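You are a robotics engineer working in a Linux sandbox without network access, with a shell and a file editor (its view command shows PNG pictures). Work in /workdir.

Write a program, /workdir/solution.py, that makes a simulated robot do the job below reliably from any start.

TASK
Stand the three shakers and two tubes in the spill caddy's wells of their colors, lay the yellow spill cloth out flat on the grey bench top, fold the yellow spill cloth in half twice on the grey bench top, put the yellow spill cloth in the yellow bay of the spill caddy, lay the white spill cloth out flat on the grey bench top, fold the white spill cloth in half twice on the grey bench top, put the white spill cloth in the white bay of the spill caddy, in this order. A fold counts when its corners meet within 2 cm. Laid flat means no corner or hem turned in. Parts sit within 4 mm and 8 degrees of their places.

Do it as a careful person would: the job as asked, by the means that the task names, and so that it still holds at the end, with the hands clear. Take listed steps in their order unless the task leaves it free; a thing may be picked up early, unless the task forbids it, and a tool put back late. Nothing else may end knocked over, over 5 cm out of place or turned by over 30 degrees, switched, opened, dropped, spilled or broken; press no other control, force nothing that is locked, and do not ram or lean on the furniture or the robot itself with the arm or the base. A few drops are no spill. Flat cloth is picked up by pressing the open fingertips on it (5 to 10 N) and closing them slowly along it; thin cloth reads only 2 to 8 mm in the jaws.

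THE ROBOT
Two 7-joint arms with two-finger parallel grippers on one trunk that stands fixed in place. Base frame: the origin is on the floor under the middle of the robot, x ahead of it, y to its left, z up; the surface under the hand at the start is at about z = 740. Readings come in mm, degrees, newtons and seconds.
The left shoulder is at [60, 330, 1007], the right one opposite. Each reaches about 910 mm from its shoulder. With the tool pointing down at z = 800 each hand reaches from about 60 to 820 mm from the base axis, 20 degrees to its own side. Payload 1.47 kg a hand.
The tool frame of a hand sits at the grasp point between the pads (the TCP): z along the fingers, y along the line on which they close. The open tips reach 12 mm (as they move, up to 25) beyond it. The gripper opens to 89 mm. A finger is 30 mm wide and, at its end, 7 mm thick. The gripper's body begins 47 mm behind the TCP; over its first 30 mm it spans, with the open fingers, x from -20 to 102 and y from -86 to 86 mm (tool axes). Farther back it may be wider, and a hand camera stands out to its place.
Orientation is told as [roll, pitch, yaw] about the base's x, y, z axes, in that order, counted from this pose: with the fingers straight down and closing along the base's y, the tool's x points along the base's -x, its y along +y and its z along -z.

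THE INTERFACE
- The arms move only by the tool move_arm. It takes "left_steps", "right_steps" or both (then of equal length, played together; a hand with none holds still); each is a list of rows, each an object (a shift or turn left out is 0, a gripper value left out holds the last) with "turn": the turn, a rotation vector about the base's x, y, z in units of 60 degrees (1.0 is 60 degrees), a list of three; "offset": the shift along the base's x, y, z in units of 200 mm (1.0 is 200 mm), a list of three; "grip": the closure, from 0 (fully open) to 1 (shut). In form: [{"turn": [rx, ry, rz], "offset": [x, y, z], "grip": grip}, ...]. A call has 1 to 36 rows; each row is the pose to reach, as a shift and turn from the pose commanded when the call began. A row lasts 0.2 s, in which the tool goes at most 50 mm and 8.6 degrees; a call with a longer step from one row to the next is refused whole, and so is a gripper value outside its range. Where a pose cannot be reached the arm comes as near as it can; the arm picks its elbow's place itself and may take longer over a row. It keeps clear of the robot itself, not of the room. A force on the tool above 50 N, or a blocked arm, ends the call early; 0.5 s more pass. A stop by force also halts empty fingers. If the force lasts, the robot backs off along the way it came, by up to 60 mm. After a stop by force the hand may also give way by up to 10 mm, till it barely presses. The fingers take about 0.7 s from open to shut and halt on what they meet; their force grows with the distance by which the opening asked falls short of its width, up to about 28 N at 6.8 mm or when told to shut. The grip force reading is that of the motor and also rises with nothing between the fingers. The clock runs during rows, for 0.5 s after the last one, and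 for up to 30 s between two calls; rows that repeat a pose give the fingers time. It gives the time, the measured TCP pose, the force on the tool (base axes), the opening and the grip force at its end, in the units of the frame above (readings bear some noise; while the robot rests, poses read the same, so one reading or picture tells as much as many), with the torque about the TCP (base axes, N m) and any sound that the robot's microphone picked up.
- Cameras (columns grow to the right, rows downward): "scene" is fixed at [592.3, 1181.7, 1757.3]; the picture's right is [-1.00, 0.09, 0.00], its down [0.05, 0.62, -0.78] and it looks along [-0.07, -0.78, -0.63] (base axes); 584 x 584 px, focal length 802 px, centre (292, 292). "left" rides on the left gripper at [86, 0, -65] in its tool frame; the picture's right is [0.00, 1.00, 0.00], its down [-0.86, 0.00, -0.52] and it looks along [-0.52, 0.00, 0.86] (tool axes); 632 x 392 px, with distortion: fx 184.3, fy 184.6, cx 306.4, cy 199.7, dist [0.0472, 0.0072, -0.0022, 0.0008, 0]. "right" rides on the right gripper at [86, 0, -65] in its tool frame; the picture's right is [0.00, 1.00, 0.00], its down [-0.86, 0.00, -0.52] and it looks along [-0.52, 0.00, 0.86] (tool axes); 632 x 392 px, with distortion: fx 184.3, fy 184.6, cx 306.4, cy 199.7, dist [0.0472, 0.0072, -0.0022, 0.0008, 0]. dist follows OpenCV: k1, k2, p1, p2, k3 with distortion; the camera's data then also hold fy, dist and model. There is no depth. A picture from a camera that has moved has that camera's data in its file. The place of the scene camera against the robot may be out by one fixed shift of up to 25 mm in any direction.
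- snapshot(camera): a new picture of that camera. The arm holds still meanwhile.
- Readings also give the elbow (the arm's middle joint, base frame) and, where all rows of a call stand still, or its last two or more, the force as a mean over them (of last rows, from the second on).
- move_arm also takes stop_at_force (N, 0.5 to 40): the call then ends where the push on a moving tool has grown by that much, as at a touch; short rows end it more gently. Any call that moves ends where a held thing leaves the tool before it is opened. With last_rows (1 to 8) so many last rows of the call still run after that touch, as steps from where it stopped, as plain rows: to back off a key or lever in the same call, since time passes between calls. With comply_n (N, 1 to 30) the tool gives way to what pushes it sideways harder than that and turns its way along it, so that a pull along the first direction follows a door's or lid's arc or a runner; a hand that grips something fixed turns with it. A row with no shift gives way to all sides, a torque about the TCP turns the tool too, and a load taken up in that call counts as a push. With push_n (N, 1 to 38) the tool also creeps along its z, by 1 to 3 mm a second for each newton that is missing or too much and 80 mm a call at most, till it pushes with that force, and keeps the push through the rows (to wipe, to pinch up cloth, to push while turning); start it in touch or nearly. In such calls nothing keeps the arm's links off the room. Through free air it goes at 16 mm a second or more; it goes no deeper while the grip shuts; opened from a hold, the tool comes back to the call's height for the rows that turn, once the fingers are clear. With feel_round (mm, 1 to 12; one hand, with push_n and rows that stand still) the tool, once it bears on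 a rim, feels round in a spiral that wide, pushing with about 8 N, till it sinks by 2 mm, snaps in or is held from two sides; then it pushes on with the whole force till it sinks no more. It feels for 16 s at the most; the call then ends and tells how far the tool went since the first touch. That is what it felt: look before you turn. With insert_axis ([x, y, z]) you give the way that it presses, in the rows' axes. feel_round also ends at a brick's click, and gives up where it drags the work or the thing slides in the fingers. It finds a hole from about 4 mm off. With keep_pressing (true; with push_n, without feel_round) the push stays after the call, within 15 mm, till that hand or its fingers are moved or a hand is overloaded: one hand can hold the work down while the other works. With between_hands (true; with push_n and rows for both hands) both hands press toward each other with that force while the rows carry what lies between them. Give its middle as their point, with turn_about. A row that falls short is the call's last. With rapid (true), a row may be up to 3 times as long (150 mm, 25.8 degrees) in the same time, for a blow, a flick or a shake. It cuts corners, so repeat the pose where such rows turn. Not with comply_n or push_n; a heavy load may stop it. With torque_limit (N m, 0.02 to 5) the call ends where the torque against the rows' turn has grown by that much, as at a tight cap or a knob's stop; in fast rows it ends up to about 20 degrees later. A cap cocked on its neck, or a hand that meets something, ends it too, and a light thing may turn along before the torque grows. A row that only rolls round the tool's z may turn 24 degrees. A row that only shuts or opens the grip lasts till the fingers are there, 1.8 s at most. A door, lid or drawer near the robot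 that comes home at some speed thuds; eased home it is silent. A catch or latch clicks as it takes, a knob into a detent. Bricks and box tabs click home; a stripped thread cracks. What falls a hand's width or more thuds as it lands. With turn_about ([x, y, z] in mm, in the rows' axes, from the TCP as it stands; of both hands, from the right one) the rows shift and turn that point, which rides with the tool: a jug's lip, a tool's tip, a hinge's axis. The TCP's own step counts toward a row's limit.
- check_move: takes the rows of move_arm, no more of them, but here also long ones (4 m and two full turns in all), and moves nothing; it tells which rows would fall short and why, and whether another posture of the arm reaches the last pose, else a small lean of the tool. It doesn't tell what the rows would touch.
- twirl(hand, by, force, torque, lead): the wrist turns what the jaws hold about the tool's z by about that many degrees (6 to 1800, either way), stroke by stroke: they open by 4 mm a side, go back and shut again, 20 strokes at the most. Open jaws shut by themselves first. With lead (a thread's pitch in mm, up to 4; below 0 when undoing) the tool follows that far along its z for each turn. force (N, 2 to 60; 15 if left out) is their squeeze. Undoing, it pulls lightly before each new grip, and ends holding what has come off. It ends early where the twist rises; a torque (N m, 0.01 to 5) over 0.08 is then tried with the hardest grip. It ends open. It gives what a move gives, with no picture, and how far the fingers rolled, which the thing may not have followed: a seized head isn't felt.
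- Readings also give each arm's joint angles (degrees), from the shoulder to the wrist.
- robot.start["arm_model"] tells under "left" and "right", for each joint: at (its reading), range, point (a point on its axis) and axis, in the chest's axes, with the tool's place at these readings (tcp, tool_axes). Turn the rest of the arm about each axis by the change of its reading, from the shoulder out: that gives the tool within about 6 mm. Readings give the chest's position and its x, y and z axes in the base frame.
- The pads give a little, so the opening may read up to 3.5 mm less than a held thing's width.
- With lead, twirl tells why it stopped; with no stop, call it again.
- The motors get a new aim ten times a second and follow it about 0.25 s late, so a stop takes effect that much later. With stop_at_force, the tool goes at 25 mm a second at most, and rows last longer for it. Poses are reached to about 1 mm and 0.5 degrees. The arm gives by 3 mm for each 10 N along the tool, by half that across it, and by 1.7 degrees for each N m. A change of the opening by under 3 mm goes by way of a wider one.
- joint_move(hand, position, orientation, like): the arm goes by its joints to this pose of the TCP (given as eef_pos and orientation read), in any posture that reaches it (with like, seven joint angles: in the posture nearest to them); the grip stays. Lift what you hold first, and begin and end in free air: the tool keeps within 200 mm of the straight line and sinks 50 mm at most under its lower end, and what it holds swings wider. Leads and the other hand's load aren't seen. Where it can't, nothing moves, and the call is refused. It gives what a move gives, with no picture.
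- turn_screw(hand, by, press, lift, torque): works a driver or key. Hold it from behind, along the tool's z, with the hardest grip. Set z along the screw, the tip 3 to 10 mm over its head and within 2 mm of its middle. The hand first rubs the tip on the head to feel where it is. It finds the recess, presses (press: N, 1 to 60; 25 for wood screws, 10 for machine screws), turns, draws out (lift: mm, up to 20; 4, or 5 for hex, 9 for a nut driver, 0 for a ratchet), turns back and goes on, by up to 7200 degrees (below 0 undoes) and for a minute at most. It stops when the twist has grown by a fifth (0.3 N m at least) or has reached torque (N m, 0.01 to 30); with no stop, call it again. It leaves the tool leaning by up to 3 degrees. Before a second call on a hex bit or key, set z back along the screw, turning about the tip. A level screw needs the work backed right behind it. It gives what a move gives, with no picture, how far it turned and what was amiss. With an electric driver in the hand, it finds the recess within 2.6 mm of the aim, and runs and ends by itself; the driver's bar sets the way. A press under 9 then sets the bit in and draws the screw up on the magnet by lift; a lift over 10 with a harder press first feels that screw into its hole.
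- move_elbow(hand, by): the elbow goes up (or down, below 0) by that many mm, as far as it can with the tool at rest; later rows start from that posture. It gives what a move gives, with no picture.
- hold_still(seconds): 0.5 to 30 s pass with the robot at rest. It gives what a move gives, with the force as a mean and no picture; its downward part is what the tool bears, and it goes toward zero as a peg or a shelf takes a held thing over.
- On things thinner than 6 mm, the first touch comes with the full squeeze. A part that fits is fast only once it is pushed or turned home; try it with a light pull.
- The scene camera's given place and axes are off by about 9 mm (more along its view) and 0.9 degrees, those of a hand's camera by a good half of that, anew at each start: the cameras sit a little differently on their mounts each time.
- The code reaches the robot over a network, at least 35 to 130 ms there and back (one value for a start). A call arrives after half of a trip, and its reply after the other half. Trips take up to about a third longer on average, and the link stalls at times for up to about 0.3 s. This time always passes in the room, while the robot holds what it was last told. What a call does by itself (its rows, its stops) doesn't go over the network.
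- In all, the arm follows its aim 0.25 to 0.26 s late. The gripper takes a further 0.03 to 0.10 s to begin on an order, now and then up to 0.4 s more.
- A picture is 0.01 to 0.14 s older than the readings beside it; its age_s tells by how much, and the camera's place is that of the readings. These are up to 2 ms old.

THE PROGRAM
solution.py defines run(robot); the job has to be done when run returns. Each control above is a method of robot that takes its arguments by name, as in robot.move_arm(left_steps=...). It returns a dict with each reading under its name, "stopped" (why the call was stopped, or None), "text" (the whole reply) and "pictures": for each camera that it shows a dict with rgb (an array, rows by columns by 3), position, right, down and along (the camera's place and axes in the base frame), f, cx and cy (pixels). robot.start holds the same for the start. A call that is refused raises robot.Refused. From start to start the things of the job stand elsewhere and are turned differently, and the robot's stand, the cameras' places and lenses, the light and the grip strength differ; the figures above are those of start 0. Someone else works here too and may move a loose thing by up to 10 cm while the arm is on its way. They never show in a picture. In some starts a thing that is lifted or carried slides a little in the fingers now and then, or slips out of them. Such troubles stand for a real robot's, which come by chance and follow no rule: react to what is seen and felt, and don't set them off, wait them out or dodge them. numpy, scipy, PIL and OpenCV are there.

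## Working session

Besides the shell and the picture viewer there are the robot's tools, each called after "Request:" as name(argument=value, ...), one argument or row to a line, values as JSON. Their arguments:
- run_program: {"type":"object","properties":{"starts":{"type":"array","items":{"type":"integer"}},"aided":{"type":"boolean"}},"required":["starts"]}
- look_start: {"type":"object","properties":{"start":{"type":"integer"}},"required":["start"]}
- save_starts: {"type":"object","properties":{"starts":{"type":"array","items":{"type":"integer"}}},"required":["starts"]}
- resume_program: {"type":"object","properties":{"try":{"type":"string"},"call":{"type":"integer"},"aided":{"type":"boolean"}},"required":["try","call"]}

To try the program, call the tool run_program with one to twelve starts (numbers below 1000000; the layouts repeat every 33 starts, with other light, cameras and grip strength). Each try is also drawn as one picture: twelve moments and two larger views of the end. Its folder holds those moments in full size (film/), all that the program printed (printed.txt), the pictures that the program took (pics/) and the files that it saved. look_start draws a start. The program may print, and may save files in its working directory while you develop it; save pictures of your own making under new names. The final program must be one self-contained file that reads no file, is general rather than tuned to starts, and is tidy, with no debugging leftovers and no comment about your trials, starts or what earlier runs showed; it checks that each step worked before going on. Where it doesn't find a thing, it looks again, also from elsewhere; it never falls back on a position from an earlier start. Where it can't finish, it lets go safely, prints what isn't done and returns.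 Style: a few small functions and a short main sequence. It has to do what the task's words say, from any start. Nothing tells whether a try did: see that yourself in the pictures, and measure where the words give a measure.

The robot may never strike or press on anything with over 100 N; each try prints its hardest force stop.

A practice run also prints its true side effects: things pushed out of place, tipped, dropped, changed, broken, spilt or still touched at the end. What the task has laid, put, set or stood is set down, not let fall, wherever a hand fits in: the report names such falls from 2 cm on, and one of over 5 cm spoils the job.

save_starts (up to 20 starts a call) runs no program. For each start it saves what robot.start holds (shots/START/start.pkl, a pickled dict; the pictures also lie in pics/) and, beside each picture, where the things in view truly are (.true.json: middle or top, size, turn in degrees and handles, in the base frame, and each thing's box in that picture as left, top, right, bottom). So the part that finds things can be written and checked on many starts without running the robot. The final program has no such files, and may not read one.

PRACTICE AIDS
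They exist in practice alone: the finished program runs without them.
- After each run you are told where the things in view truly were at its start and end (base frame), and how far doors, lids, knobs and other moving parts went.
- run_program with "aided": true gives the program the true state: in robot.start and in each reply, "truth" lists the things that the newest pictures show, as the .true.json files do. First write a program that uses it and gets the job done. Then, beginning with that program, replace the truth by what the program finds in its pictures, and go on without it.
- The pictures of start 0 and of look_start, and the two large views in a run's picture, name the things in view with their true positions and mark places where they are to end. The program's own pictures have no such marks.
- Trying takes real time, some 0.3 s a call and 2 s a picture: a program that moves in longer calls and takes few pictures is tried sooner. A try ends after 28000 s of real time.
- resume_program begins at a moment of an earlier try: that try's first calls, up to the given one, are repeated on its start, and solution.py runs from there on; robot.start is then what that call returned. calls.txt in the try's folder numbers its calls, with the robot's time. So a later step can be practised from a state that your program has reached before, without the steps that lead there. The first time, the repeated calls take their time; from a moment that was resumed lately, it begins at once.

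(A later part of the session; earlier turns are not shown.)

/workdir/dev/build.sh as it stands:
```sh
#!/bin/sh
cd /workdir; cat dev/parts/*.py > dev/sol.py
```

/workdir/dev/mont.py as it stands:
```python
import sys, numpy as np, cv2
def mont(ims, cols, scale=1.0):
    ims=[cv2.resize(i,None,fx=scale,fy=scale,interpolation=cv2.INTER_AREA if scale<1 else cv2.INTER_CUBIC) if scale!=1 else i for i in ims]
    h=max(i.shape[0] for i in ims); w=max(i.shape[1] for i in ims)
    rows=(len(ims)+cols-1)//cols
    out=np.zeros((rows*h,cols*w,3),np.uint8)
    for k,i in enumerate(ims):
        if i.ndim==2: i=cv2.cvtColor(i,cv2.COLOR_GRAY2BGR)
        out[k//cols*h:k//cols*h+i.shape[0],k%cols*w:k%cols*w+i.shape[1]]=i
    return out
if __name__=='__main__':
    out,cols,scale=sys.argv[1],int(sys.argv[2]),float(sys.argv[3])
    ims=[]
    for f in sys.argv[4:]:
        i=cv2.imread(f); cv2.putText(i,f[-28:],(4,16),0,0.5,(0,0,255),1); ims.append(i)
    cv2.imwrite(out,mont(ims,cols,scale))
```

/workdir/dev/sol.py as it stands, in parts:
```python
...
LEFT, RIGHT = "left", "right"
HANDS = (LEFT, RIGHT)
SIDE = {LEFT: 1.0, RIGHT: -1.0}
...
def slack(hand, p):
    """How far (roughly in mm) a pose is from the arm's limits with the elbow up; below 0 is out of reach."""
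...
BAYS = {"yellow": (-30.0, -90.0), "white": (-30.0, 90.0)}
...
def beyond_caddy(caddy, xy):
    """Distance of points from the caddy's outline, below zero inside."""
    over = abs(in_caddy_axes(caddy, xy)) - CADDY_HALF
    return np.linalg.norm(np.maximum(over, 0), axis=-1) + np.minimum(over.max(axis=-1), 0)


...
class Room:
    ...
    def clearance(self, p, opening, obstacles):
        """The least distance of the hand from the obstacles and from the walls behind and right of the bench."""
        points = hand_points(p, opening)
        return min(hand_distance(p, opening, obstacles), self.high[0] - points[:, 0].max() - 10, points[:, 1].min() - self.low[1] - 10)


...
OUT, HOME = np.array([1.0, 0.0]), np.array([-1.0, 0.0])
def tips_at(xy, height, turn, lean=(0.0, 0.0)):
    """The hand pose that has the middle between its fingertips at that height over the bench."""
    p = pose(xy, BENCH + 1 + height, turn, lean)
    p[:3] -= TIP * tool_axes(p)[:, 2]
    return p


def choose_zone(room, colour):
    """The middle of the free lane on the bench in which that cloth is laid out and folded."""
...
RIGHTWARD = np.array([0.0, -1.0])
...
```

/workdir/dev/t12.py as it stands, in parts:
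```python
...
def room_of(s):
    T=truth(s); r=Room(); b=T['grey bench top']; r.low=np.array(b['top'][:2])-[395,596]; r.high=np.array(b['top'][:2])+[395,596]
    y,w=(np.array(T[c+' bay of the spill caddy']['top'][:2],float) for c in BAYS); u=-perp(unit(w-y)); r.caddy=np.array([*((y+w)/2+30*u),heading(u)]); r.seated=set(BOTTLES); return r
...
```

```bash
cd /workdir; echo ------; cat dev/lab021.py; echo -----; cat dev/mock.py; echo ----; cat dev/t12.py | head -30; echo ---; cat dev/devx2.py; cat dev/dbg.py
```

```text
------
import sys; sys.path.insert(0,'/workdir/dev')
from sol import *
from dbg import *
from devx import *
END=1797948132
GRIPS=[dict(span=52,ledge=True),dict(span=52,ledge=True,aside=22),dict(span=50),dict(span=46,aside=15)]
def cycle(rig,room,colour,n,j):
    o=flatten(rig,room,colour,HOME*(j>0)); print('FLAT')
    P['skew']=(8,14,20)[(n+j)%3]; first_fold(rig,room,colour,o); P['tag']='fold1'; k=see_pack(rig,room,colour,RIGHTWARD,HOME); i,lag=top_pic(k); o=k.outline
    print('STRIP',i,P['skew'],f'{k.size[0]:.0f} {k.size[1]:.0f} ledge {lag[0]:.0f} {lag[1]:.0f}',[round(c.angle) for c in o.corners])
    if not (240<k.size[0]<285 and k.size[1]<145): print('BADFOLD1'); return False
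    ref=outer_corner(o.points,-k.end,k.hem); side(rig,room,ref,k.hem,-k.end,f"skew {P['skew']}",'strip')
    s=float(np.clip(lag[0],0,22)); v=dict(GRIPS[(n//3+j)%4],over=round(s))
    if s<6: v['ledge']=False
    tag=f"k{P['skew']} "+' '.join(f'{a[0]}{int(b)}' for a,b in v.items()); print('TRY',tag)
    second_fold(rig,o,**v); room.cloths[colour]=ref+60*k.end-60*k.hem; k=record(rig,room,colour,-k.end,k.hem,tag,ref)
    if max(k.size)<170: unfold(rig,k); room.cloths[colour]=k.outline.centre-70*k.end
    P['tag']='undo'; return True
def run(robot):
    np.set_printoptions(precision=1,suppress=True,linewidth=250)
    if time.time()>END: return
    s=Spy(robot); s.stop=END; rig=Rig(s); room=Room(); n=start_no()
    try:
        first_survey(rig,room)
        print('bench',room.low,room.high,'caddy',room.caddy,'mount',rig.mount[RIGHT])
        stock_bottles(rig,room); print('BOTTLES DONE')
        choose_zone(room,'yellow'); print('zone',room.zone); P['tag']='first'
        for j in range(9): cycle(rig,room,'yellow',n,j); rise(rig)
    except Exception: print(traceback.format_exc())
-----
from off import *
from t12 import room_of
import devx
class Fake:
    class Refused(Exception): pass
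    def __init__(s):
        s.P={h:PARKED[h][:3].copy() for h in HANDS}; s.A={h:tool_axes(PARKED[h]) for h in HANDS}; s.w={h:88.6 for h in HANDS}; s.t={h:0. for h in HANDS}; s.low=[]; s.n=0; s.start=s.reply()
    def reply(s):
        r={'stopped':None,'text':'','t':0}
        for h in HANDS:
            r[h+'_eef_pos']=s.P[h].tolist(); r[h+'_orientation']=Rotation.from_matrix(s.A[h]*[-1,1,-1]).as_euler('xyz',degrees=True).tolist()
            r[h+'_joint angles']=[0]*6+[SIDE[h]*(s.t[h]-bearing(h,s.P[h]))]; r[h+'_opening']=max(s.w[h],6); r[h+'_contact_force']=[0,0,0]; r[h+'_moment']=[0,0,0]; r[h+'_grip_force']=0; r[h+'_elbow']=(shoulder(h)+[0,90*(s.n%3==0),290]).tolist()
        return r
    def move_arm(s,**kw):
        s.n+=1
        for h in HANDS:
            rows=kw.get(h+'_steps')
            if not rows: continue
            assert len(rows)<=36; P0,A0=s.P[h].copy(),s.A[h].copy()
            for r in rows:
                P=P0+200*np.array(r.get('offset',[0,0,0])); A=Rotation.from_rotvec(60*np.array(r.get('turn',[0,0,0])),degrees=True).as_matrix()@A0
                assert np.linalg.norm(P-s.P[h])<=50 and np.degrees(Rotation.from_matrix(A@s.A[h].T).magnitude())<=8.6,(P,s.P[h])
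                s.P[h],s.A[h]=P,A; s.w[h]=88.6*(1-r['grip']) if 'grip' in r else s.w[h]
                lean=unit(A[:2,2])*math.degrees(math.acos(np.clip(-A[2,2],-1,1))); t=-heading(tool_axes(pose((0,0),0,0,lean)).T@A[:,0]); s.t[h]+=wrap(t-s.t[h])
                p=np.array([*P,s.t[h],*lean]); sl=slack(h,p)
                if sl<0: s.low.append((h,p.round(),round(sl)))
        return s.reply()
    def move_elbow(s,**kw): return s.reply()
    def joint_move(s,**kw): return s.reply()
    def snapshot(s,camera):
        p=load(f'/workdir/shots/0/pics/000_{camera}.png').picture; A=s.A[camera]@np.array([[0,-.8558,-.5172],[1,0,0],[0,-.5172,.8558]])
        p.update(position=s.P[camera]+s.A[camera]@CAMERA_IN_TOOL,right=A[:,0],down=A[:,1],along=A[:,2]); return {'pictures':{camera:p}}
def outline_of(run,k,shift=None):
    L=[l for l in open(f'/workdir/runs/{run}/log.txt') if l.startswith('SEE')][k]; f=glob.glob(f'/workdir/runs/{run}/o_{k:02d}*')[0]; im=cv2.imread(f); c=np.array([float(x) for x in L.split('[')[1].split(']')[0].split()])
    g=Grid.around(c if shift is None else shift,210,1.25); rgb=im[::-1,::-1,::-1].astype('f4')+1
    m=(yellowness(rgb) if 'yellow' in f else whiteness(rgb))>.45
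    if 'white' in f and 'first' in L: m[:,int(168+(65/1.25)):]=False
    return Outline(biggest_blob(ndimage.binary_opening(ndimage.binary_fill_holes(ndimage.binary_closing(m,iterations=3)))),g),im,g
def rect(c,a,b,t=0):
    g=Grid.around(c,200,1.5); d=g.xy-c; return Outline((abs(d@towards(t))<a/2)&(abs(d@perp(towards(t)))<b/2),g)
----
from off import *
np.set_printoptions(precision=0,suppress=True)
def room_of(s):
    T=truth(s); r=Room(); b=T['grey bench top']; r.low=np.array(b['top'][:2])-[395,596]; r.high=np.array(b['top'][:2])+[395,596]
    y,w=(np.array(T[c+' bay of the spill caddy']['top'][:2],float) for c in BAYS); u=-perp(unit(w-y)); r.caddy=np.array([*((y+w)/2+30*u),heading(u)]); r.seated=set(BOTTLES); return r
if __name__=='__main__':
  for s in range(33):
    r=room_of(s); out=[]
    for c in BAYS:
        choose_zone(r,c); turns={LEFT:90,RIGHT:-90}
        sl=[min(way_slack(h,hem_way(r,turns,205,d)[h]) for h in HANDS) for d in (HOME,OUT)]
        xy=on_caddy(r.caddy,BAYS[c],0)[:2]; ob=r.obstacles(None); res=[]
        for k in range(4):
            for lean in (0,10,20,30,40):
                t=wrist_turn(RIGHT,xy,r.caddy[2]+90*k); p=pose(xy,782,t,lean*towards(bearing(RIGHT,xy)))
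                if way_slack(RIGHT,[p,at_height(p,930)])>0: break
            res.append(f'{lean}/{r.clearance(p,60,ob):.0f}')
        out.append(f'z{r.zone[1]:4.0f} lay {sl[0]:.0f} {sl[1]:.0f} bay {xy} '+' '.join(res))
    print(s,' | '.join(out))
---
from sol import *
from devx import save,u8,text
def close(rgb,outline,outer,short):
    im=u8(rgb*165/np.median(rgb[:40,:40,1])); px=lambda p:tuple(int(x) for x in ((p+64)/.6)[::-1])
    cv2.circle(im,px(outer-short+2),1,(0,0,255),-1); cv2.circle(im,px(outer),1,(255,0,0),-1); im=im[10:140,10:140].transpose(1,0,2).copy()
    b=outline.box(); g=np.linalg.norm(np.maximum(short-5.5,0)); text(im,f'{b[2]:.0f}x{b[3]:.0f} {g:.1f}'); save(im,P['tag'])
    print('GAP',P['tag'],f'{b[2]:.0f} {b[3]:.0f} short {short[0]-5.5:.1f} {short[1]-5.5:.1f} gap {g:.1f}')
def bay(view,room,colour,grid,mask):
    a=np.arange(-104,104,.8); u=towards(room.caddy[2]); xy=bay_middle(room,colour)+a[None,:,None]*u-a[:,None,None]*perp(u)
    rgb=view.sample(np.dstack([xy,np.full(xy.shape[:2],754.)]))[0]; im=u8(rgb*175/np.percentile(rgb[...,1],90))
    ij=((xy-grid.low)/grid.step).round().astype(int).clip(0,mask.shape[0]-1); m=mask[ij[...,0],ij[...,1]]
    im[m&~ndimage.binary_erosion(m)&(np.indices(m.shape).sum(0)%5==0)]=(0,255,0); save(im,'view')
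P['close']=close; P['bay']=bay
"""wraps the robot for logging; redirects prints to log.txt"""
import sys,os,time,json,traceback,numpy as np
class Spy:
    def __init__(s,robot):
        s.r=robot; s.Refused=robot.Refused; s.start=robot.start; s.n=0; s.t=0; s.t0=time.time(); s.truth={}; s.quiet=False; s.stop=1e12
        s.keep(robot.start)
        s.out=sys.stdout; sys.stdout=open('log.txt','w',buffering=1)
    def keep(s,r):
        for t in r.get('truth',[]): s.truth[t['name']]=t
    def __getattr__(s,name):
        def call(**kw):
            if time.time()>s.stop: raise KeyError('time is up')
            r=getattr(s.r,name)(**kw); s.n+=1; s.keep(r); s.t=r.get('t',s.t)
            if name=='snapshot': print(f'   #{s.n} snap',(sorted(__import__('glob').glob('pics/*.png')) or [kw['camera']])[-1]); return r
            hs=[h for h in ('left','right') if h+'_steps' in kw or kw.get('hand')==h]
            o={k:v for k,v in kw.items() if not k.endswith('_steps')}
            if 't' in r:
                print(f"   #{s.n} t={r['t']} rt={time.time()-s.t0:.0f}",name if name!='move_arm' else '',o or '',*[f"{h[0].upper()}{len(kw.get(h+'_steps',[]))} {r[h+'_eef_pos']} {r[h+'_orientation']} F{r[h+'_contact_force']} w{r[h+'_opening']} g{r[h+'_grip_force']} J{[round(j) for j in r[h+'_joint angles']]} E{[round(j) for j in r[h+'_elbow']]}" for h in hs])
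            for l in r['text'].split('\n'):
                if not l.startswith(('t:','left_','right_','chest','left joints','right joints')): print('   TEXT',l[:260])
            return r
        return call
def start_no(): return int(os.getcwd().split('start')[-1])
```

```bash
cd /workdir; cp -r dev/parts dev/parts_022; sed -n 1,60p dev/parts_021/80_fold.py; cat dev/off.py | head -30
```

```text
# ---------------------------------------------------------------- folding

FINGER = 7.0                # thickness of a fingertip
RIGHTWARD = np.array([0.0, -1.0])
Pack = collections.namedtuple("Pack", "outline end hem corner top size")


def unroll(rig, hands, forward, opening=PINCH, iron=5):
    """Pins the trailed cloth with the rear finger, lets the held part fall forward, and strokes it flat."""
    thickness = max(10, *(rig.opening(hand) for hand in hands))
    rig.move({hand: raised(rig.aim[hand], -20) for hand in hands}, step=4, stop_at_force=3)
    rig.fingers(hands, [0, 0, 0], push_n=5)
    rig.fingers(hands, [0, *np.linspace(thickness, opening, 6)[1:], opening, opening], keeping_still(-forward, thickness), push_n=5)
    if iron:
        rig.move({hand: [raised(rig.aim[hand], iron), rig.aim[hand] + [*(40 * forward), iron, 0, 0, 0]] for hand in hands}, step=6)
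    withdraw(rig, hands)


def first_fold(rig, room, colour, outline):
    """Pinches a ridge along the sheet's middle line, lifts it till both halves hang, and trails them down."""
    corners = np.array([corner.place for corner in outline.corners])
    middles = (corners + np.roll(corners, 1, 0)) / 2
    line = max(middles - np.roll(middles, 2, 0), key=lambda v: v[1])
    reach = np.linalg.norm(line) / 2 - 34
    grips, ways = {}, {}
    for hand in HANDS:
        spot = corners.mean(0) + SIDE[hand] * reach * unit(line) + P.get("off1", 0) * perp(unit(line))
        grips[hand] = tips_at(spot, LAYER, wrist_turn(hand, spot, heading(SIDE[hand] * line) + P.get('skew', 0)))
        end = tips_at((room.low[0] + 300, room.zone[1] + SIDE[hand] * reach), 13, 90 * SIDE[hand])
        ways[hand] = laying_way(end, OUT, 92, 230)
    hover(rig, grips)
    if pinch(rig, grips):
        room.cloths[colour] = np.array([room.low[0] + 260, room.zone[1]])
        lift = {hand: [raised(p, 125), raised(ways[hand][0], 12)] for hand, p in grips.items()}
        if rig.move(lift, step=20, settle=2) and rig.move(ways, step=20) and holding(rig, HANDS):
            unroll(rig, HANDS, OUT)
        else:
            release(rig, HANDS, 36, -OUT)


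def side_towards(outline, direction):
    """The outward direction of that side of the cloth which most nearly faces this way."""
    long = outline.box()[1]
    return max((long, -long, perp(long), -perp(long)), key=lambda side: side @ direction)


def easy_turn(rig, hand, xy, direction):
    """Of the two turns that put the jaws square to that direction, the handier one."""
    turns = (wrist_turn(hand, xy, direction + flip) for flip in (90, -90))
    return min(turns, key=lambda turn: abs(turn - bearing(hand, xy)) + 0.2 * abs(turn - rig.aim[hand][3]))


def straddle(hold, out, height, drop, turn):
    """The stance with one fingertip on `hold` at that height, and the other one farther `out`, lower by `drop`."""
    def stance(opening):
        span = max(opening, 2.4 * abs(drop), 10) + FINGER
        tilt = math.degrees(math.asin(drop / span))
        return tips_at(hold + out * (span - FINGER) / 2, height - drop * (1 - FINGER / span) / 2, turn, -tilt * out)
    return stance

import sys,glob,json,cv2,pickle,os; sys.path.insert(0,'/workdir/dev')
from sol import *
from mont import mont
class Cams:
    def __init__(s): s.mount={h:np.zeros(6) for h in HANDS}; s.balance={h:np.ones(3) for h in HANDS}
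def load(path,cams=None,opening=88.6):
    p=json.load(open(path[:-4]+'.json')); p={k:(np.array(v) if isinstance(v,list) else v) for k,v in p.items()}
    p['rgb']=cv2.imread(path)[...,::-1].copy(); h=path[:-4].split('_')[-1]; cams=cams or Cams()
    A=np.stack([p['right'],p['down'],p['along']],1)@np.array([[0,-.8558,-.5172],[1,0,0],[0,-.5172,.8558]]).T
    lean=unit(A[:2,2])*math.degrees(math.acos(np.clip(-A[2,2],-1,1))); t=-heading(tool_axes(pose((0,0),0,0,lean)).T@A[:,0])
    v=View(p,cams.mount[h],cams.balance[h],np.array([*(p['position']-A@CAMERA_IN_TOOL),t,*lean]),opening); v.hand=h; v.path=path; return v
def views(run,cams=None,hand='[lr]'):
    cams=cams or Cams()
    return [load(f,cams) for f in sorted(glob.glob(f'/workdir/runs/{run}/pics/*_{hand}*t.png'))]
def truth(s):
    T={}
    for c in ('scene','left','right'):
        for t in json.load(open(f'/workdir/shots/{s%33}/pics/000_{c}.true.json'))['things']: T[t['name']]=t
    return T
def show(ims,cols,scale=1,name='a'): cv2.imwrite(f'/workdir/dev/view/{name}.png',mont([np.ascontiguousarray(i[...,::-1]) if i.ndim==3 else i for i in ims],cols,scale))
```

```bash
cd /workdir; sh dev/build.sh; cat > dev/t22.py <<'EOF'
from off import *
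from t12 import room_of
np.set_printoptions(precision=0,suppress=True)
def parts(room,crease,out):
    obstacles=room.obstacles(None); middle = crease - 52 * OUT
    res={}
    # first fold end poses
    res['f1']=min(min(slack(h,tips_at(crease+[0,SIDE[h]*91],13,90*SIDE[h])),slack(h,tips_at(crease+[-230,SIDE[h]*91],139,90*SIDE[h]))) for h in HANDS)
    ps=[tips_at(middle+100*out,0,0,-8*out),tips_at(middle-80*out,26,0,38*out)]
    res['L']=min(slack(LEFT,p) for p in ps); res['Lc']=min(room.clearance(p,55,obstacles) for p in ps)
    pk=[tips_at(crease-29*OUT-75*out,0,t,-12*OUT) for t in (90,-90)]
    res['R90']=slack(RIGHT,pk[0]); res['R-90']=slack(RIGHT,pk[1]); res['Rc']=min(room.clearance(p,65,obstacles) for p in pk)
    rims = middle + [(x, y) for x in (-70, 0, 70) for y in (135 * out[1], -170 * out[1])]
    res['rim']=beyond_caddy(room.caddy,rims).min()
    return ' '.join(f'{k} {v:4.0f}' for k,v in res.items())
for s in range(33):
    r=room_of(s)
    for c in BAYS:
        choose_zone(r,c)
        print(s,c[0],r.zone,'R|',parts(r,r.zone+[90,0],RIGHTWARD),'  L|',parts(r,r.zone+[90,0],-RIGHTWARD))
EOF
cd dev; python3 t22.py
```

```text
0 y [404.  20.] R| f1   42 L   12 Lc   65 R90   93 R-90   70 Rc  217 rim  117   L| f1   42 L   34 Lc   42 R90  182 R-90   94 Rc   71 rim   83
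0 w [404.  20.] R| f1   42 L   12 Lc   65 R90   93 R-90   70 Rc  217 rim  117   L| f1   42 L   34 Lc   42 R90  182 R-90   94 Rc   71 rim   83
1 y [404. -82.] R| f1   31 L   -6 Lc  112 R90  157 R-90   86 Rc  264 rim  144   L| f1   31 L  -52 Lc   91 R90  180 R-90  112 Rc  125 rim  109
1 w [404.  20.] R| f1   42 L   12 Lc  207 R90   93 R-90   70 Rc  364 rim  246   L| f1   42 L   34 Lc  171 R90  182 R-90   94 Rc  218 rim  211
2 y [404.  94.] R| f1   29 L   33 Lc   55 R90   41 R-90   41 Rc  205 rim  106   L| f1   29 L   94 Lc   41 R90  142 R-90   82 Rc   58 rim   78
2 w [404.  94.] R| f1   29 L   33 Lc   55 R90   41 R-90   41 Rc  205 rim  106   L| f1   29 L   94 Lc   41 R90  142 R-90   82 Rc   58 rim   78
3 y [404.  18.] R| f1   43 L   12 Lc   74 R90   95 R-90   70 Rc  229 rim  122   L| f1   43 L   33 Lc   57 R90  182 R-90   94 Rc   81 rim   90
3 w [404.  20.] R| f1   42 L   12 Lc   76 R90   93 R-90   70 Rc  231 rim  124   L| f1   42 L   34 Lc   59 R90  182 R-90   94 Rc   83 rim   92
4 y [454.  30.] R| f1   53 L   28 Lc   50 R90   49 R-90   49 Rc  204 rim   91   L| f1   53 L   14 Lc   36 R90  135 R-90   95 Rc   61 rim   57
4 w [454.  30.] R| f1   53 L   28 Lc   50 R90   49 R-90   49 Rc  204 rim   91   L| f1   53 L   14 Lc   36 R90  135 R-90   95 Rc   61 rim   57
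5 y [404.  54.] R| f1   36 L   22 Lc   52 R90   70 R-90   65 Rc  209 rim   93   L| f1   36 L   62 Lc   37 R90  165 R-90   88 Rc   70 rim   58
5 w [404.  54.] R| f1   36 L   22 Lc   52 R90   70 R-90   65 Rc  209 rim   93   L| f1   36 L   62 Lc   37 R90  165 R-90   88 Rc   70 rim   58
6 y [454. -82.] R| f1   43 L   13 Lc   64 R90  115 R-90   89 Rc  219 rim  104   L| f1   43 L  -78 Lc   49 R90  178 R-90  114 Rc   83 rim   70
6 w [454.  20.] R| f1   55 L   26 Lc  159 R90   56 R-90   56 Rc  319 rim  205   L| f1   55 L    6 Lc  141 R90  139 R-90   97 Rc  173 rim  170
7 y [454.  20.] R| f1   55 L   26 Lc  160 R90   56 R-90   56 Rc  319 rim  207   L| f1   55 L    6 Lc  116 R90  139 R-90   97 Rc  170 rim  172
7 w [454.  20.] R| f1   55 L   26 Lc  160 R90   56 R-90   56 Rc  319 rim  207   L| f1   55 L    6 Lc  116 R90  139 R-90   97 Rc  170 rim  172
8 y [404.  22.] R| f1   42 L   13 Lc   56 R90   92 R-90   69 Rc  212 rim   97   L| f1   42 L   36 Lc   42 R90  182 R-90   93 Rc   77 rim   64
8 w [404.  22.] R| f1   42 L   13 Lc   56 R90   92 R-90   69 Rc  212 rim   97   L| f1   42 L   36 Lc   42 R90  182 R-90   93 Rc   77 rim   64
9 y [404. 110.] R| f1   27 L   38 Lc    0 R90   29 R-90   29 Rc  123 rim   17   L| f1   27 L  106 Lc    0 R90  132 R-90   79 Rc   29 rim  -16
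9 w [404. 180.] R| f1   18 L   60 Lc   39 R90  -24 R-90  -24 Rc  188 rim   73   L| f1   18 L  130 Lc   25 R90   86 R-90   68 Rc   63 rim   40
10 y [404.  18.] R| f1   43 L   12 Lc   88 R90   95 R-90   70 Rc  239 rim  139   L| f1   43 L   33 Lc   71 R90  182 R-90   94 Rc   93 rim  104
10 w [404.  20.] R| f1   42 L   12 Lc   90 R90   93 R-90   70 Rc  241 rim  141   L| f1   42 L   34 Lc   73 R90  182 R-90   94 Rc   95 rim  106
11 y [404.  20.] R| f1   42 L   12 Lc  101 R90   93 R-90   70 Rc  249 rim  156   L| f1   42 L   34 Lc   75 R90  182 R-90   94 Rc  108 rim  123
11 w [404.  20.] R| f1   42 L   12 Lc  101 R90   93 R-90   70 Rc  249 rim  156   L| f1   42 L   34 Lc   75 R90  182 R-90   94 Rc  108 rim  123
12 y [404. -32.] R| f1   40 L    1 Lc  164 R90  127 R-90   78 Rc  319 rim  215   L| f1   40 L   -9 Lc  127 R90  185 R-90  103 Rc  170 rim  182
12 w [404.  20.] R| f1   42 L   12 Lc  215 R90   93 R-90   70 Rc  371 rim  265   L| f1   42 L   34 Lc  168 R90  182 R-90   94 Rc  222 rim  231
13 y [404.  54.] R| f1   36 L   22 Lc   59 R90   70 R-90   65 Rc  207 rim  113   L| f1   36 L   62 Lc   37 R90  165 R-90   88 Rc   65 rim   81
13 w [404.  54.] R| f1   36 L   22 Lc   59 R90   70 R-90   65 Rc  207 rim  113   L| f1   36 L   62 Lc   37 R90  165 R-90   88 Rc   65 rim   81
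14 y [404.  18.] R| f1   43 L   12 Lc   98 R90   95 R-90   70 Rc  251 rim  133   L| f1   43 L   33 Lc   83 R90  182 R-90   94 Rc  112 rim   98
14 w [404.  20.] R| f1   42 L   12 Lc  100 R90   93 R-90   70 Rc  253 rim  135   L| f1   42 L   34 Lc   85 R90  182 R-90   94 Rc  113 rim  100
15 y [404.  94.] R| f1   29 L   33 Lc   60 R90   41 R-90   41 Rc  209 rim   89   L| f1   29 L   94 Lc   36 R90  142 R-90   82 Rc   72 rim   54
15 w [404.  94.] R| f1   29 L   33 Lc   60 R90   41 R-90   41 Rc  209 rim   89   L| f1   29 L   94 Lc   36 R90  142 R-90   82 Rc   72 rim   54
16 y [404. -32.] R| f1   40 L    1 Lc   91 R90  127 R-90   78 Rc  250 rim  134   L| f1   40 L   -9 Lc   74 R90  185 R-90  103 Rc  109 rim   99
16 w [404.  20.] R| f1   42 L   12 Lc  141 R90   93 R-90   70 Rc  300 rim  186   L| f1   42 L   34 Lc  123 R90  182 R-90   94 Rc  156 rim  151
17 y [454.  42.] R| f1   50 L   31 Lc   50 R90   41 R-90   41 Rc  202 rim   92   L| f1   50 L   23 Lc   31 R90  129 R-90   93 Rc   55 rim   57
17 w [454.  42.] R| f1   50 L   31 Lc   50 R90   41 R-90   41 Rc  202 rim   92   L| f1   50 L   23 Lc   31 R90  129 R-90   93 Rc   55 rim   57
18 y [404.  20.] R| f1   42 L   12 Lc   61 R90   93 R-90   70 Rc  218 rim   99   L| f1   42 L   34 Lc   42 R90  182 R-90   94 Rc   76 rim   64
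18 w [404.  20.] R| f1   42 L   12 Lc   61 R90   93 R-90   70 Rc  218 rim   99   L| f1   42 L   34 Lc   42 R90  182 R-90   94 Rc   76 rim   64
19 y [454.  90.] R| f1   41 L   42 Lc   51 R90    9 R-90    9 Rc  205 rim   94   L| f1   41 L   60 Lc   36 R90  103 R-90   86 Rc   63 rim   61
19 w [454.  90.] R| f1   41 L   42 Lc   51 R90    9 R-90    9 Rc  205 rim   94   L| f1   41 L   60 Lc   36 R90  103 R-90   86 Rc   63 rim   61
20 y [404. -82.] R| f1   31 L   -6 Lc  235 R90  157 R-90   86 Rc  386 rim  289   L| f1   31 L  -52 Lc  179 R90  180 R-90  112 Rc  241 rim  255
20 w [404.  20.] R| f1   42 L   12 Lc  333 R90   93 R-90   70 Rc  398 rim  387   L| f1   42 L   34 Lc  256 R90  182 R-90   94 Rc  339 rim  353
21 y [454.  20.] R| f1   55 L   26 Lc  110 R90   56 R-90   56 Rc  265 rim  160   L| f1   55 L    6 Lc   91 R90  139 R-90   97 Rc  117 rim  125
21 w [454.  20.] R| f1   55 L   26 Lc  110 R90   56 R-90   56 Rc  265 rim  160   L| f1   55 L    6 Lc   91 R90  139 R-90   97 Rc  117 rim  125
22 y [404. 118.] R| f1   25 L   41 Lc   59 R90   23 R-90   23 Rc  207 rim  113   L| f1   25 L  112 Lc   38 R90  127 R-90   78 Rc   64 rim   81
22 w [404. 118.] R| f1   25 L   41 Lc   59 R90   23 R-90   23 Rc  207 rim  113   L| f1   25 L  112 Lc   38 R90  127 R-90   78 Rc   64 rim   81
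23 y [454.  20.] R| f1   55 L   26 Lc  163 R90   56 R-90   56 Rc  320 rim  208   L| f1   55 L    6 Lc  121 R90  139 R-90   97 Rc  171 rim  173
23 w [454.  20.] R| f1   55 L   26 Lc  163 R90   56 R-90   56 Rc  320 rim  208   L| f1   55 L    6 Lc  121 R90  139 R-90   97 Rc  171 rim  173
24 y [404.  62.] R| f1   34 L   24 Lc   16 R90   64 R-90   64 Rc  165 rim   52   L| f1   34 L   68 Lc    3 R90  160 R-90   87 Rc   31 rim   25
24 w [404. 106.] R| f1   27 L   37 Lc   53 R90   32 R-90   32 Rc  208 rim   94   L| f1   27 L  103 Lc   38 R90  134 R-90   80 Rc   67 rim   60
25 y [454.  20.] R| f1   55 L   26 Lc   80 R90   56 R-90   56 Rc  235 rim  128   L| f1   55 L    6 Lc   61 R90  139 R-90   97 Rc   87 rim   95
25 w [454.  20.] R| f1   55 L   26 Lc   80 R90   56 R-90   56 Rc  235 rim  128   L| f1   55 L    6 Lc   61 R90  139 R-90   97 Rc   87 rim   95
26 y [454.  98.] R| f1   40 L   44 Lc   54 R90    4 R-90    4 Rc  210 rim   93   L| f1   40 L   66 Lc   39 R90   99 R-90   84 Rc   72 rim   58
26 w [454.  98.] R| f1   40 L   44 Lc   54 R90    4 R-90    4 Rc  210 rim   93   L| f1   40 L   66 Lc   39 R90   99 R-90   84 Rc   72 rim   58
27 y [404.  26.] R| f1   41 L   14 Lc   65 R90   89 R-90   69 Rc  201 rim  118   L| f1   41 L   39 Lc   51 R90  180 R-90   93 Rc   65 rim   88
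27 w [404.  34.] R| f1   40 L   16 Lc   71 R90   84 R-90   68 Rc  208 rim  125   L| f1   40 L   46 Lc   56 R90  176 R-90   91 Rc   71 rim   95
28 y [404. 132.] R| f1   24 L   45 Lc   52 R90   13 R-90   13 Rc  202 rim   96   L| f1   24 L  123 Lc   38 R90  118 R-90   76 Rc   57 rim   61
28 w [404. 146.] R| f1   22 L   50 Lc   65 R90    2 R-90    2 Rc  216 rim  110   L| f1   22 L  133 Lc   49 R90  109 R-90   73 Rc   70 rim   75
29 y [404.  78.] R| f1   32 L   29 Lc   52 R90   53 R-90   53 Rc  205 rim   93   L| f1   32 L   81 Lc   37 R90  151 R-90   84 Rc   63 rim   59
29 w [404.  78.] R| f1   32 L   29 Lc   52 R90   53 R-90   53 Rc  205 rim   93   L| f1   32 L   81 Lc   37 R90  151 R-90   84 Rc   63 rim   59
30 y [404.  18.] R| f1   43 L   12 Lc   86 R90   95 R-90   70 Rc  241 rim  134   L| f1   43 L   33 Lc   58 R90  182 R-90   94 Rc   94 rim  100
30 w [404.  20.] R| f1   42 L   12 Lc   88 R90   93 R-90   70 Rc  243 rim  136   L| f1   42 L   34 Lc   59 R90  182 R-90   94 Rc   96 rim  102
31 y [404.  30.] R| f1   40 L   15 Lc   50 R90   86 R-90   68 Rc  197 rim  106   L| f1   40 L   42 Lc   31 R90  178 R-90   92 Rc   58 rim   74
31 w [404.  42.] R| f1   38 L   18 Lc   62 R90   78 R-90   66 Rc  209 rim  117   L| f1   38 L   52 Lc   40 R90  171 R-90   90 Rc   68 rim   85
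32 y [404. -32.] R| f1   40 L    1 Lc   92 R90  127 R-90   78 Rc  245 rim  146   L| f1   40 L   -9 Lc   75 R90  185 R-90  103 Rc   97 rim  113
32 w [404.  20.] R| f1   42 L   12 Lc  141 R90   93 R-90   70 Rc  296 rim  195   L| f1   42 L   34 Lc  124 R90  182 R-90   94 Rc  148 rim  162
```

```bash
cd /workdir; for d in runs/021_start16[0-7]; do grep -h -E "^zone|^bench" $d/log.txt | cut -c1-60 | tr '\n' ' '; echo; grep -h "^SEE" $d/log.txt | grep -E "fold1|k[0-9]" | cut -c1-110 | head -4; done
```

```text
bench [ 194. -682.] [990. 510.] caddy [ 628.8 -208.9   97.5] zone [394. 140.] 
SEE 3 yellow fold1 1 [485.  138.7] side 179.2 box 256.8 128.6 [(98, 0.8), (88, 0.4), (92, 0.6), (96, 0.8)]
SEE 4 yellow k14 s52 l1 a22 o6 1 [474.3 198.4] side 149.2 box 214.9 130.2 [(86, 1.6), (80, 1.8), (121, 2.4), (
SEE 17 yellow fold1 1 [463.4 145.6] side 179.4 box 263.0 128.8 [(95, 1.4), (93, 0.7), (93, 1.0), (92, 0.3)]
SEE 18 yellow k20 s50 o17 1 [472.5 235.7] side 132.0 box 140.8 133.5 [(93, 0.9), (94, 0.9), (98, 1.9), (93, 1.
bench [ 206. -686.] [998. 498.] caddy [ 404.8 -348.     9. ] zone [406.  78.] 
SEE 2 yellow fold1 1 [490.6  77.5] side 179.4 box 259.5 130.1 [(98, 1.7), (90, 0.3), (88, 0.6), (94, 0.6)]
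SEE 3 yellow k20 s52 l1 a22 o11 1 [490.1 162.4] side 131.2 box 139.6 130.2 [(91, 1.0), (100, 1.4), (95, 0.4), 
SEE 12 yellow fold1 1 [496.6  79.3] side 179.4 box 256.3 129.6 [(89, 1.1), (82, 1.1), (86, 0.6), (90, 0.1)]
SEE 13 yellow k8 s50 o9 1 [497.3 174. ] side 129.6 box 135.7 127.5 [(93, 1.1), (96, 0.8), (88, 0.4), (92, 0.4)
bench [ 202. -782.] [990. 406.] caddy [ 475.3 -381.1   96.2] zone [402.  20.] 
SEE 4 yellow fold1 1 [496.9  22. ] side 177.7 box 258.8 128.0 [(94, 1.2), (84, 0.7), (101, 1.4), (95, 0.7)]
SEE 5 yellow k8 s50 o10 1 [502.9 118.5] side 129.0 box 135.0 127.5 [(91, 1.0), (96, 1.0), (89, 0.0), (89, 0.6)
SEE 13 yellow fold1 1 [490.6  23.7] side 179.6 box 261.5 130.6 [(102, 1.3), (90, 0.7), (90, 0.5), (89, 0.5)]
SEE 14 yellow k14 s46 a15 o16 1 [488.5 110.8] side 131.5 box 137.7 135.6 [(95, 1.0), (96, 1.1), (90, 0.5), (10
bench [ 206. -790.] [998. 410.] caddy [ 475.2 -370.7  113.3] zone [406.  34.] 
SEE 5 yellow fold1 1 [495.  35.] side 178.5 box 259.5 128.6 [(95, 1.5), (89, 0.4), (90, 0.5), (90, 0.7)]
SEE 6 yellow k14 s50 o12 1 [494.7 127.6] side 128.3 box 132.4 127.2 [(95, 1.5), (96, 1.3), (89, 0.2), (91, 0.4
SEE 17 yellow fold1 1 [493.5  36. ] side 177.8 box 262.9 127.2 [(92, 1.5), (92, 0.7), (93, 1.2), (87, 0.4)]
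SEE 18 yellow k20 s46 a15 o17 1 [491.5 127.1] side 131.0 box 137.2 131.2 [(94, 0.7), (97, 0.9), (99, 1.3), (10
bench [ 206. -834.] [1002.  358.] caddy [ 448.8 -481.4  290. zone [406. -22.] 
SEE 6 yellow fold1 1 [494.5 -23.7] side 179.0 box 262.9 128.2 [(99, 1.2), (95, 0.5), (93, 0.9), (92, 0.7)]
SEE 7 yellow k20 s50 o15 1 [495.7  69.9] side 131.0 box 140.9 129.3 [(98, 1.0), (96, 1.4), (94, 0.9), (94, 1.7
SEE 19 yellow fold1 1 [498.8 -23.2] side 179.5 box 257.7 128.4 [(91, 0.7), (88, 0.2), (95, 0.8), (87, 0.7)]
SEE 20 yellow k8 s46 a15 o9 1 [496.6  72.2] side 128.8 box 135.0 127.8 [(94, 1.1), (94, 0.9), (93, 0.6), (89, 
bench [ 202. -686.] [994. 510.] caddy [ 436.4 -389.2  106.8] zone [402.  20.] 
SEE 13 yellow fold1 1 [489.6  18.8] side 179.6 box 253.2 131.8 [(95, 0.5), (86, 0.2), (87, 0.6), (90, 0.4)]
SEE 14 yellow k8 s46 a15 o4 l0 1 [484.9 101.7] side 128.9 box 133.2 129.4 [(90, 1.5), (100, 1.3), (88, 0.1), (
SEE 20 yellow fold1 1 [491.1  22.2] side 179.7 box 261.5 130.4 [(99, 1.0), (92, 0.6), (95, 0.5), (92, 0.3)]
SEE 21 yellow k14 s52 l1 o13 1 [484.4  87.6] side 146.5 box 186.0 147.2 [(120, 2.0), (95, 1.1), (118, 2.1), (9
bench [ 206. -862.] [986. 306.] caddy [ 486.9 -544.9   67.4] zone [406. -74.] 
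SEE 3 yellow fold1 1 [478.4 -75.9] side 179.4 box 257.4 129.1 [(95, 1.0), (87, 0.4), (93, 0.9), (92, 0.5)]
SEE 4 yellow k14 s46 a15 o7 1 [466.   14.2] side 129.8 box 134.7 129.2 [(94, 1.2), (98, 1.1), (93, 0.5), (97, 
bench [ 194. -682.] [986. 506.] caddy [ 507.4 -346.6  311.2] zone [394.  94.] 
SEE 3 yellow fold1 1 [483.4 100.6] side 178.9 box 261.5 129.2 [(108, 1.8), (94, 0.6), (92, 0.7), (87, 0.7)]
SEE 4 yellow k20 s46 a15 o16 1 [487.1 181.3] side 130.3 box 139.3 130.2 [(101, 1.5), (98, 1.2), (90, 0.8), (88
SEE 12 yellow fold1 1 [484.4  92.3] side 178.9 box 256.2 128.3 [(96, 1.1), (88, 0.4), (92, 0.5), (88, 0.1)]
SEE 13 yellow k8 s52 l1 o10 1 [482.7 177. ] side 129.3 box 135.0 128.8 [(87, 1.0), (93, 1.2), (94, 0.8), (87, 
```

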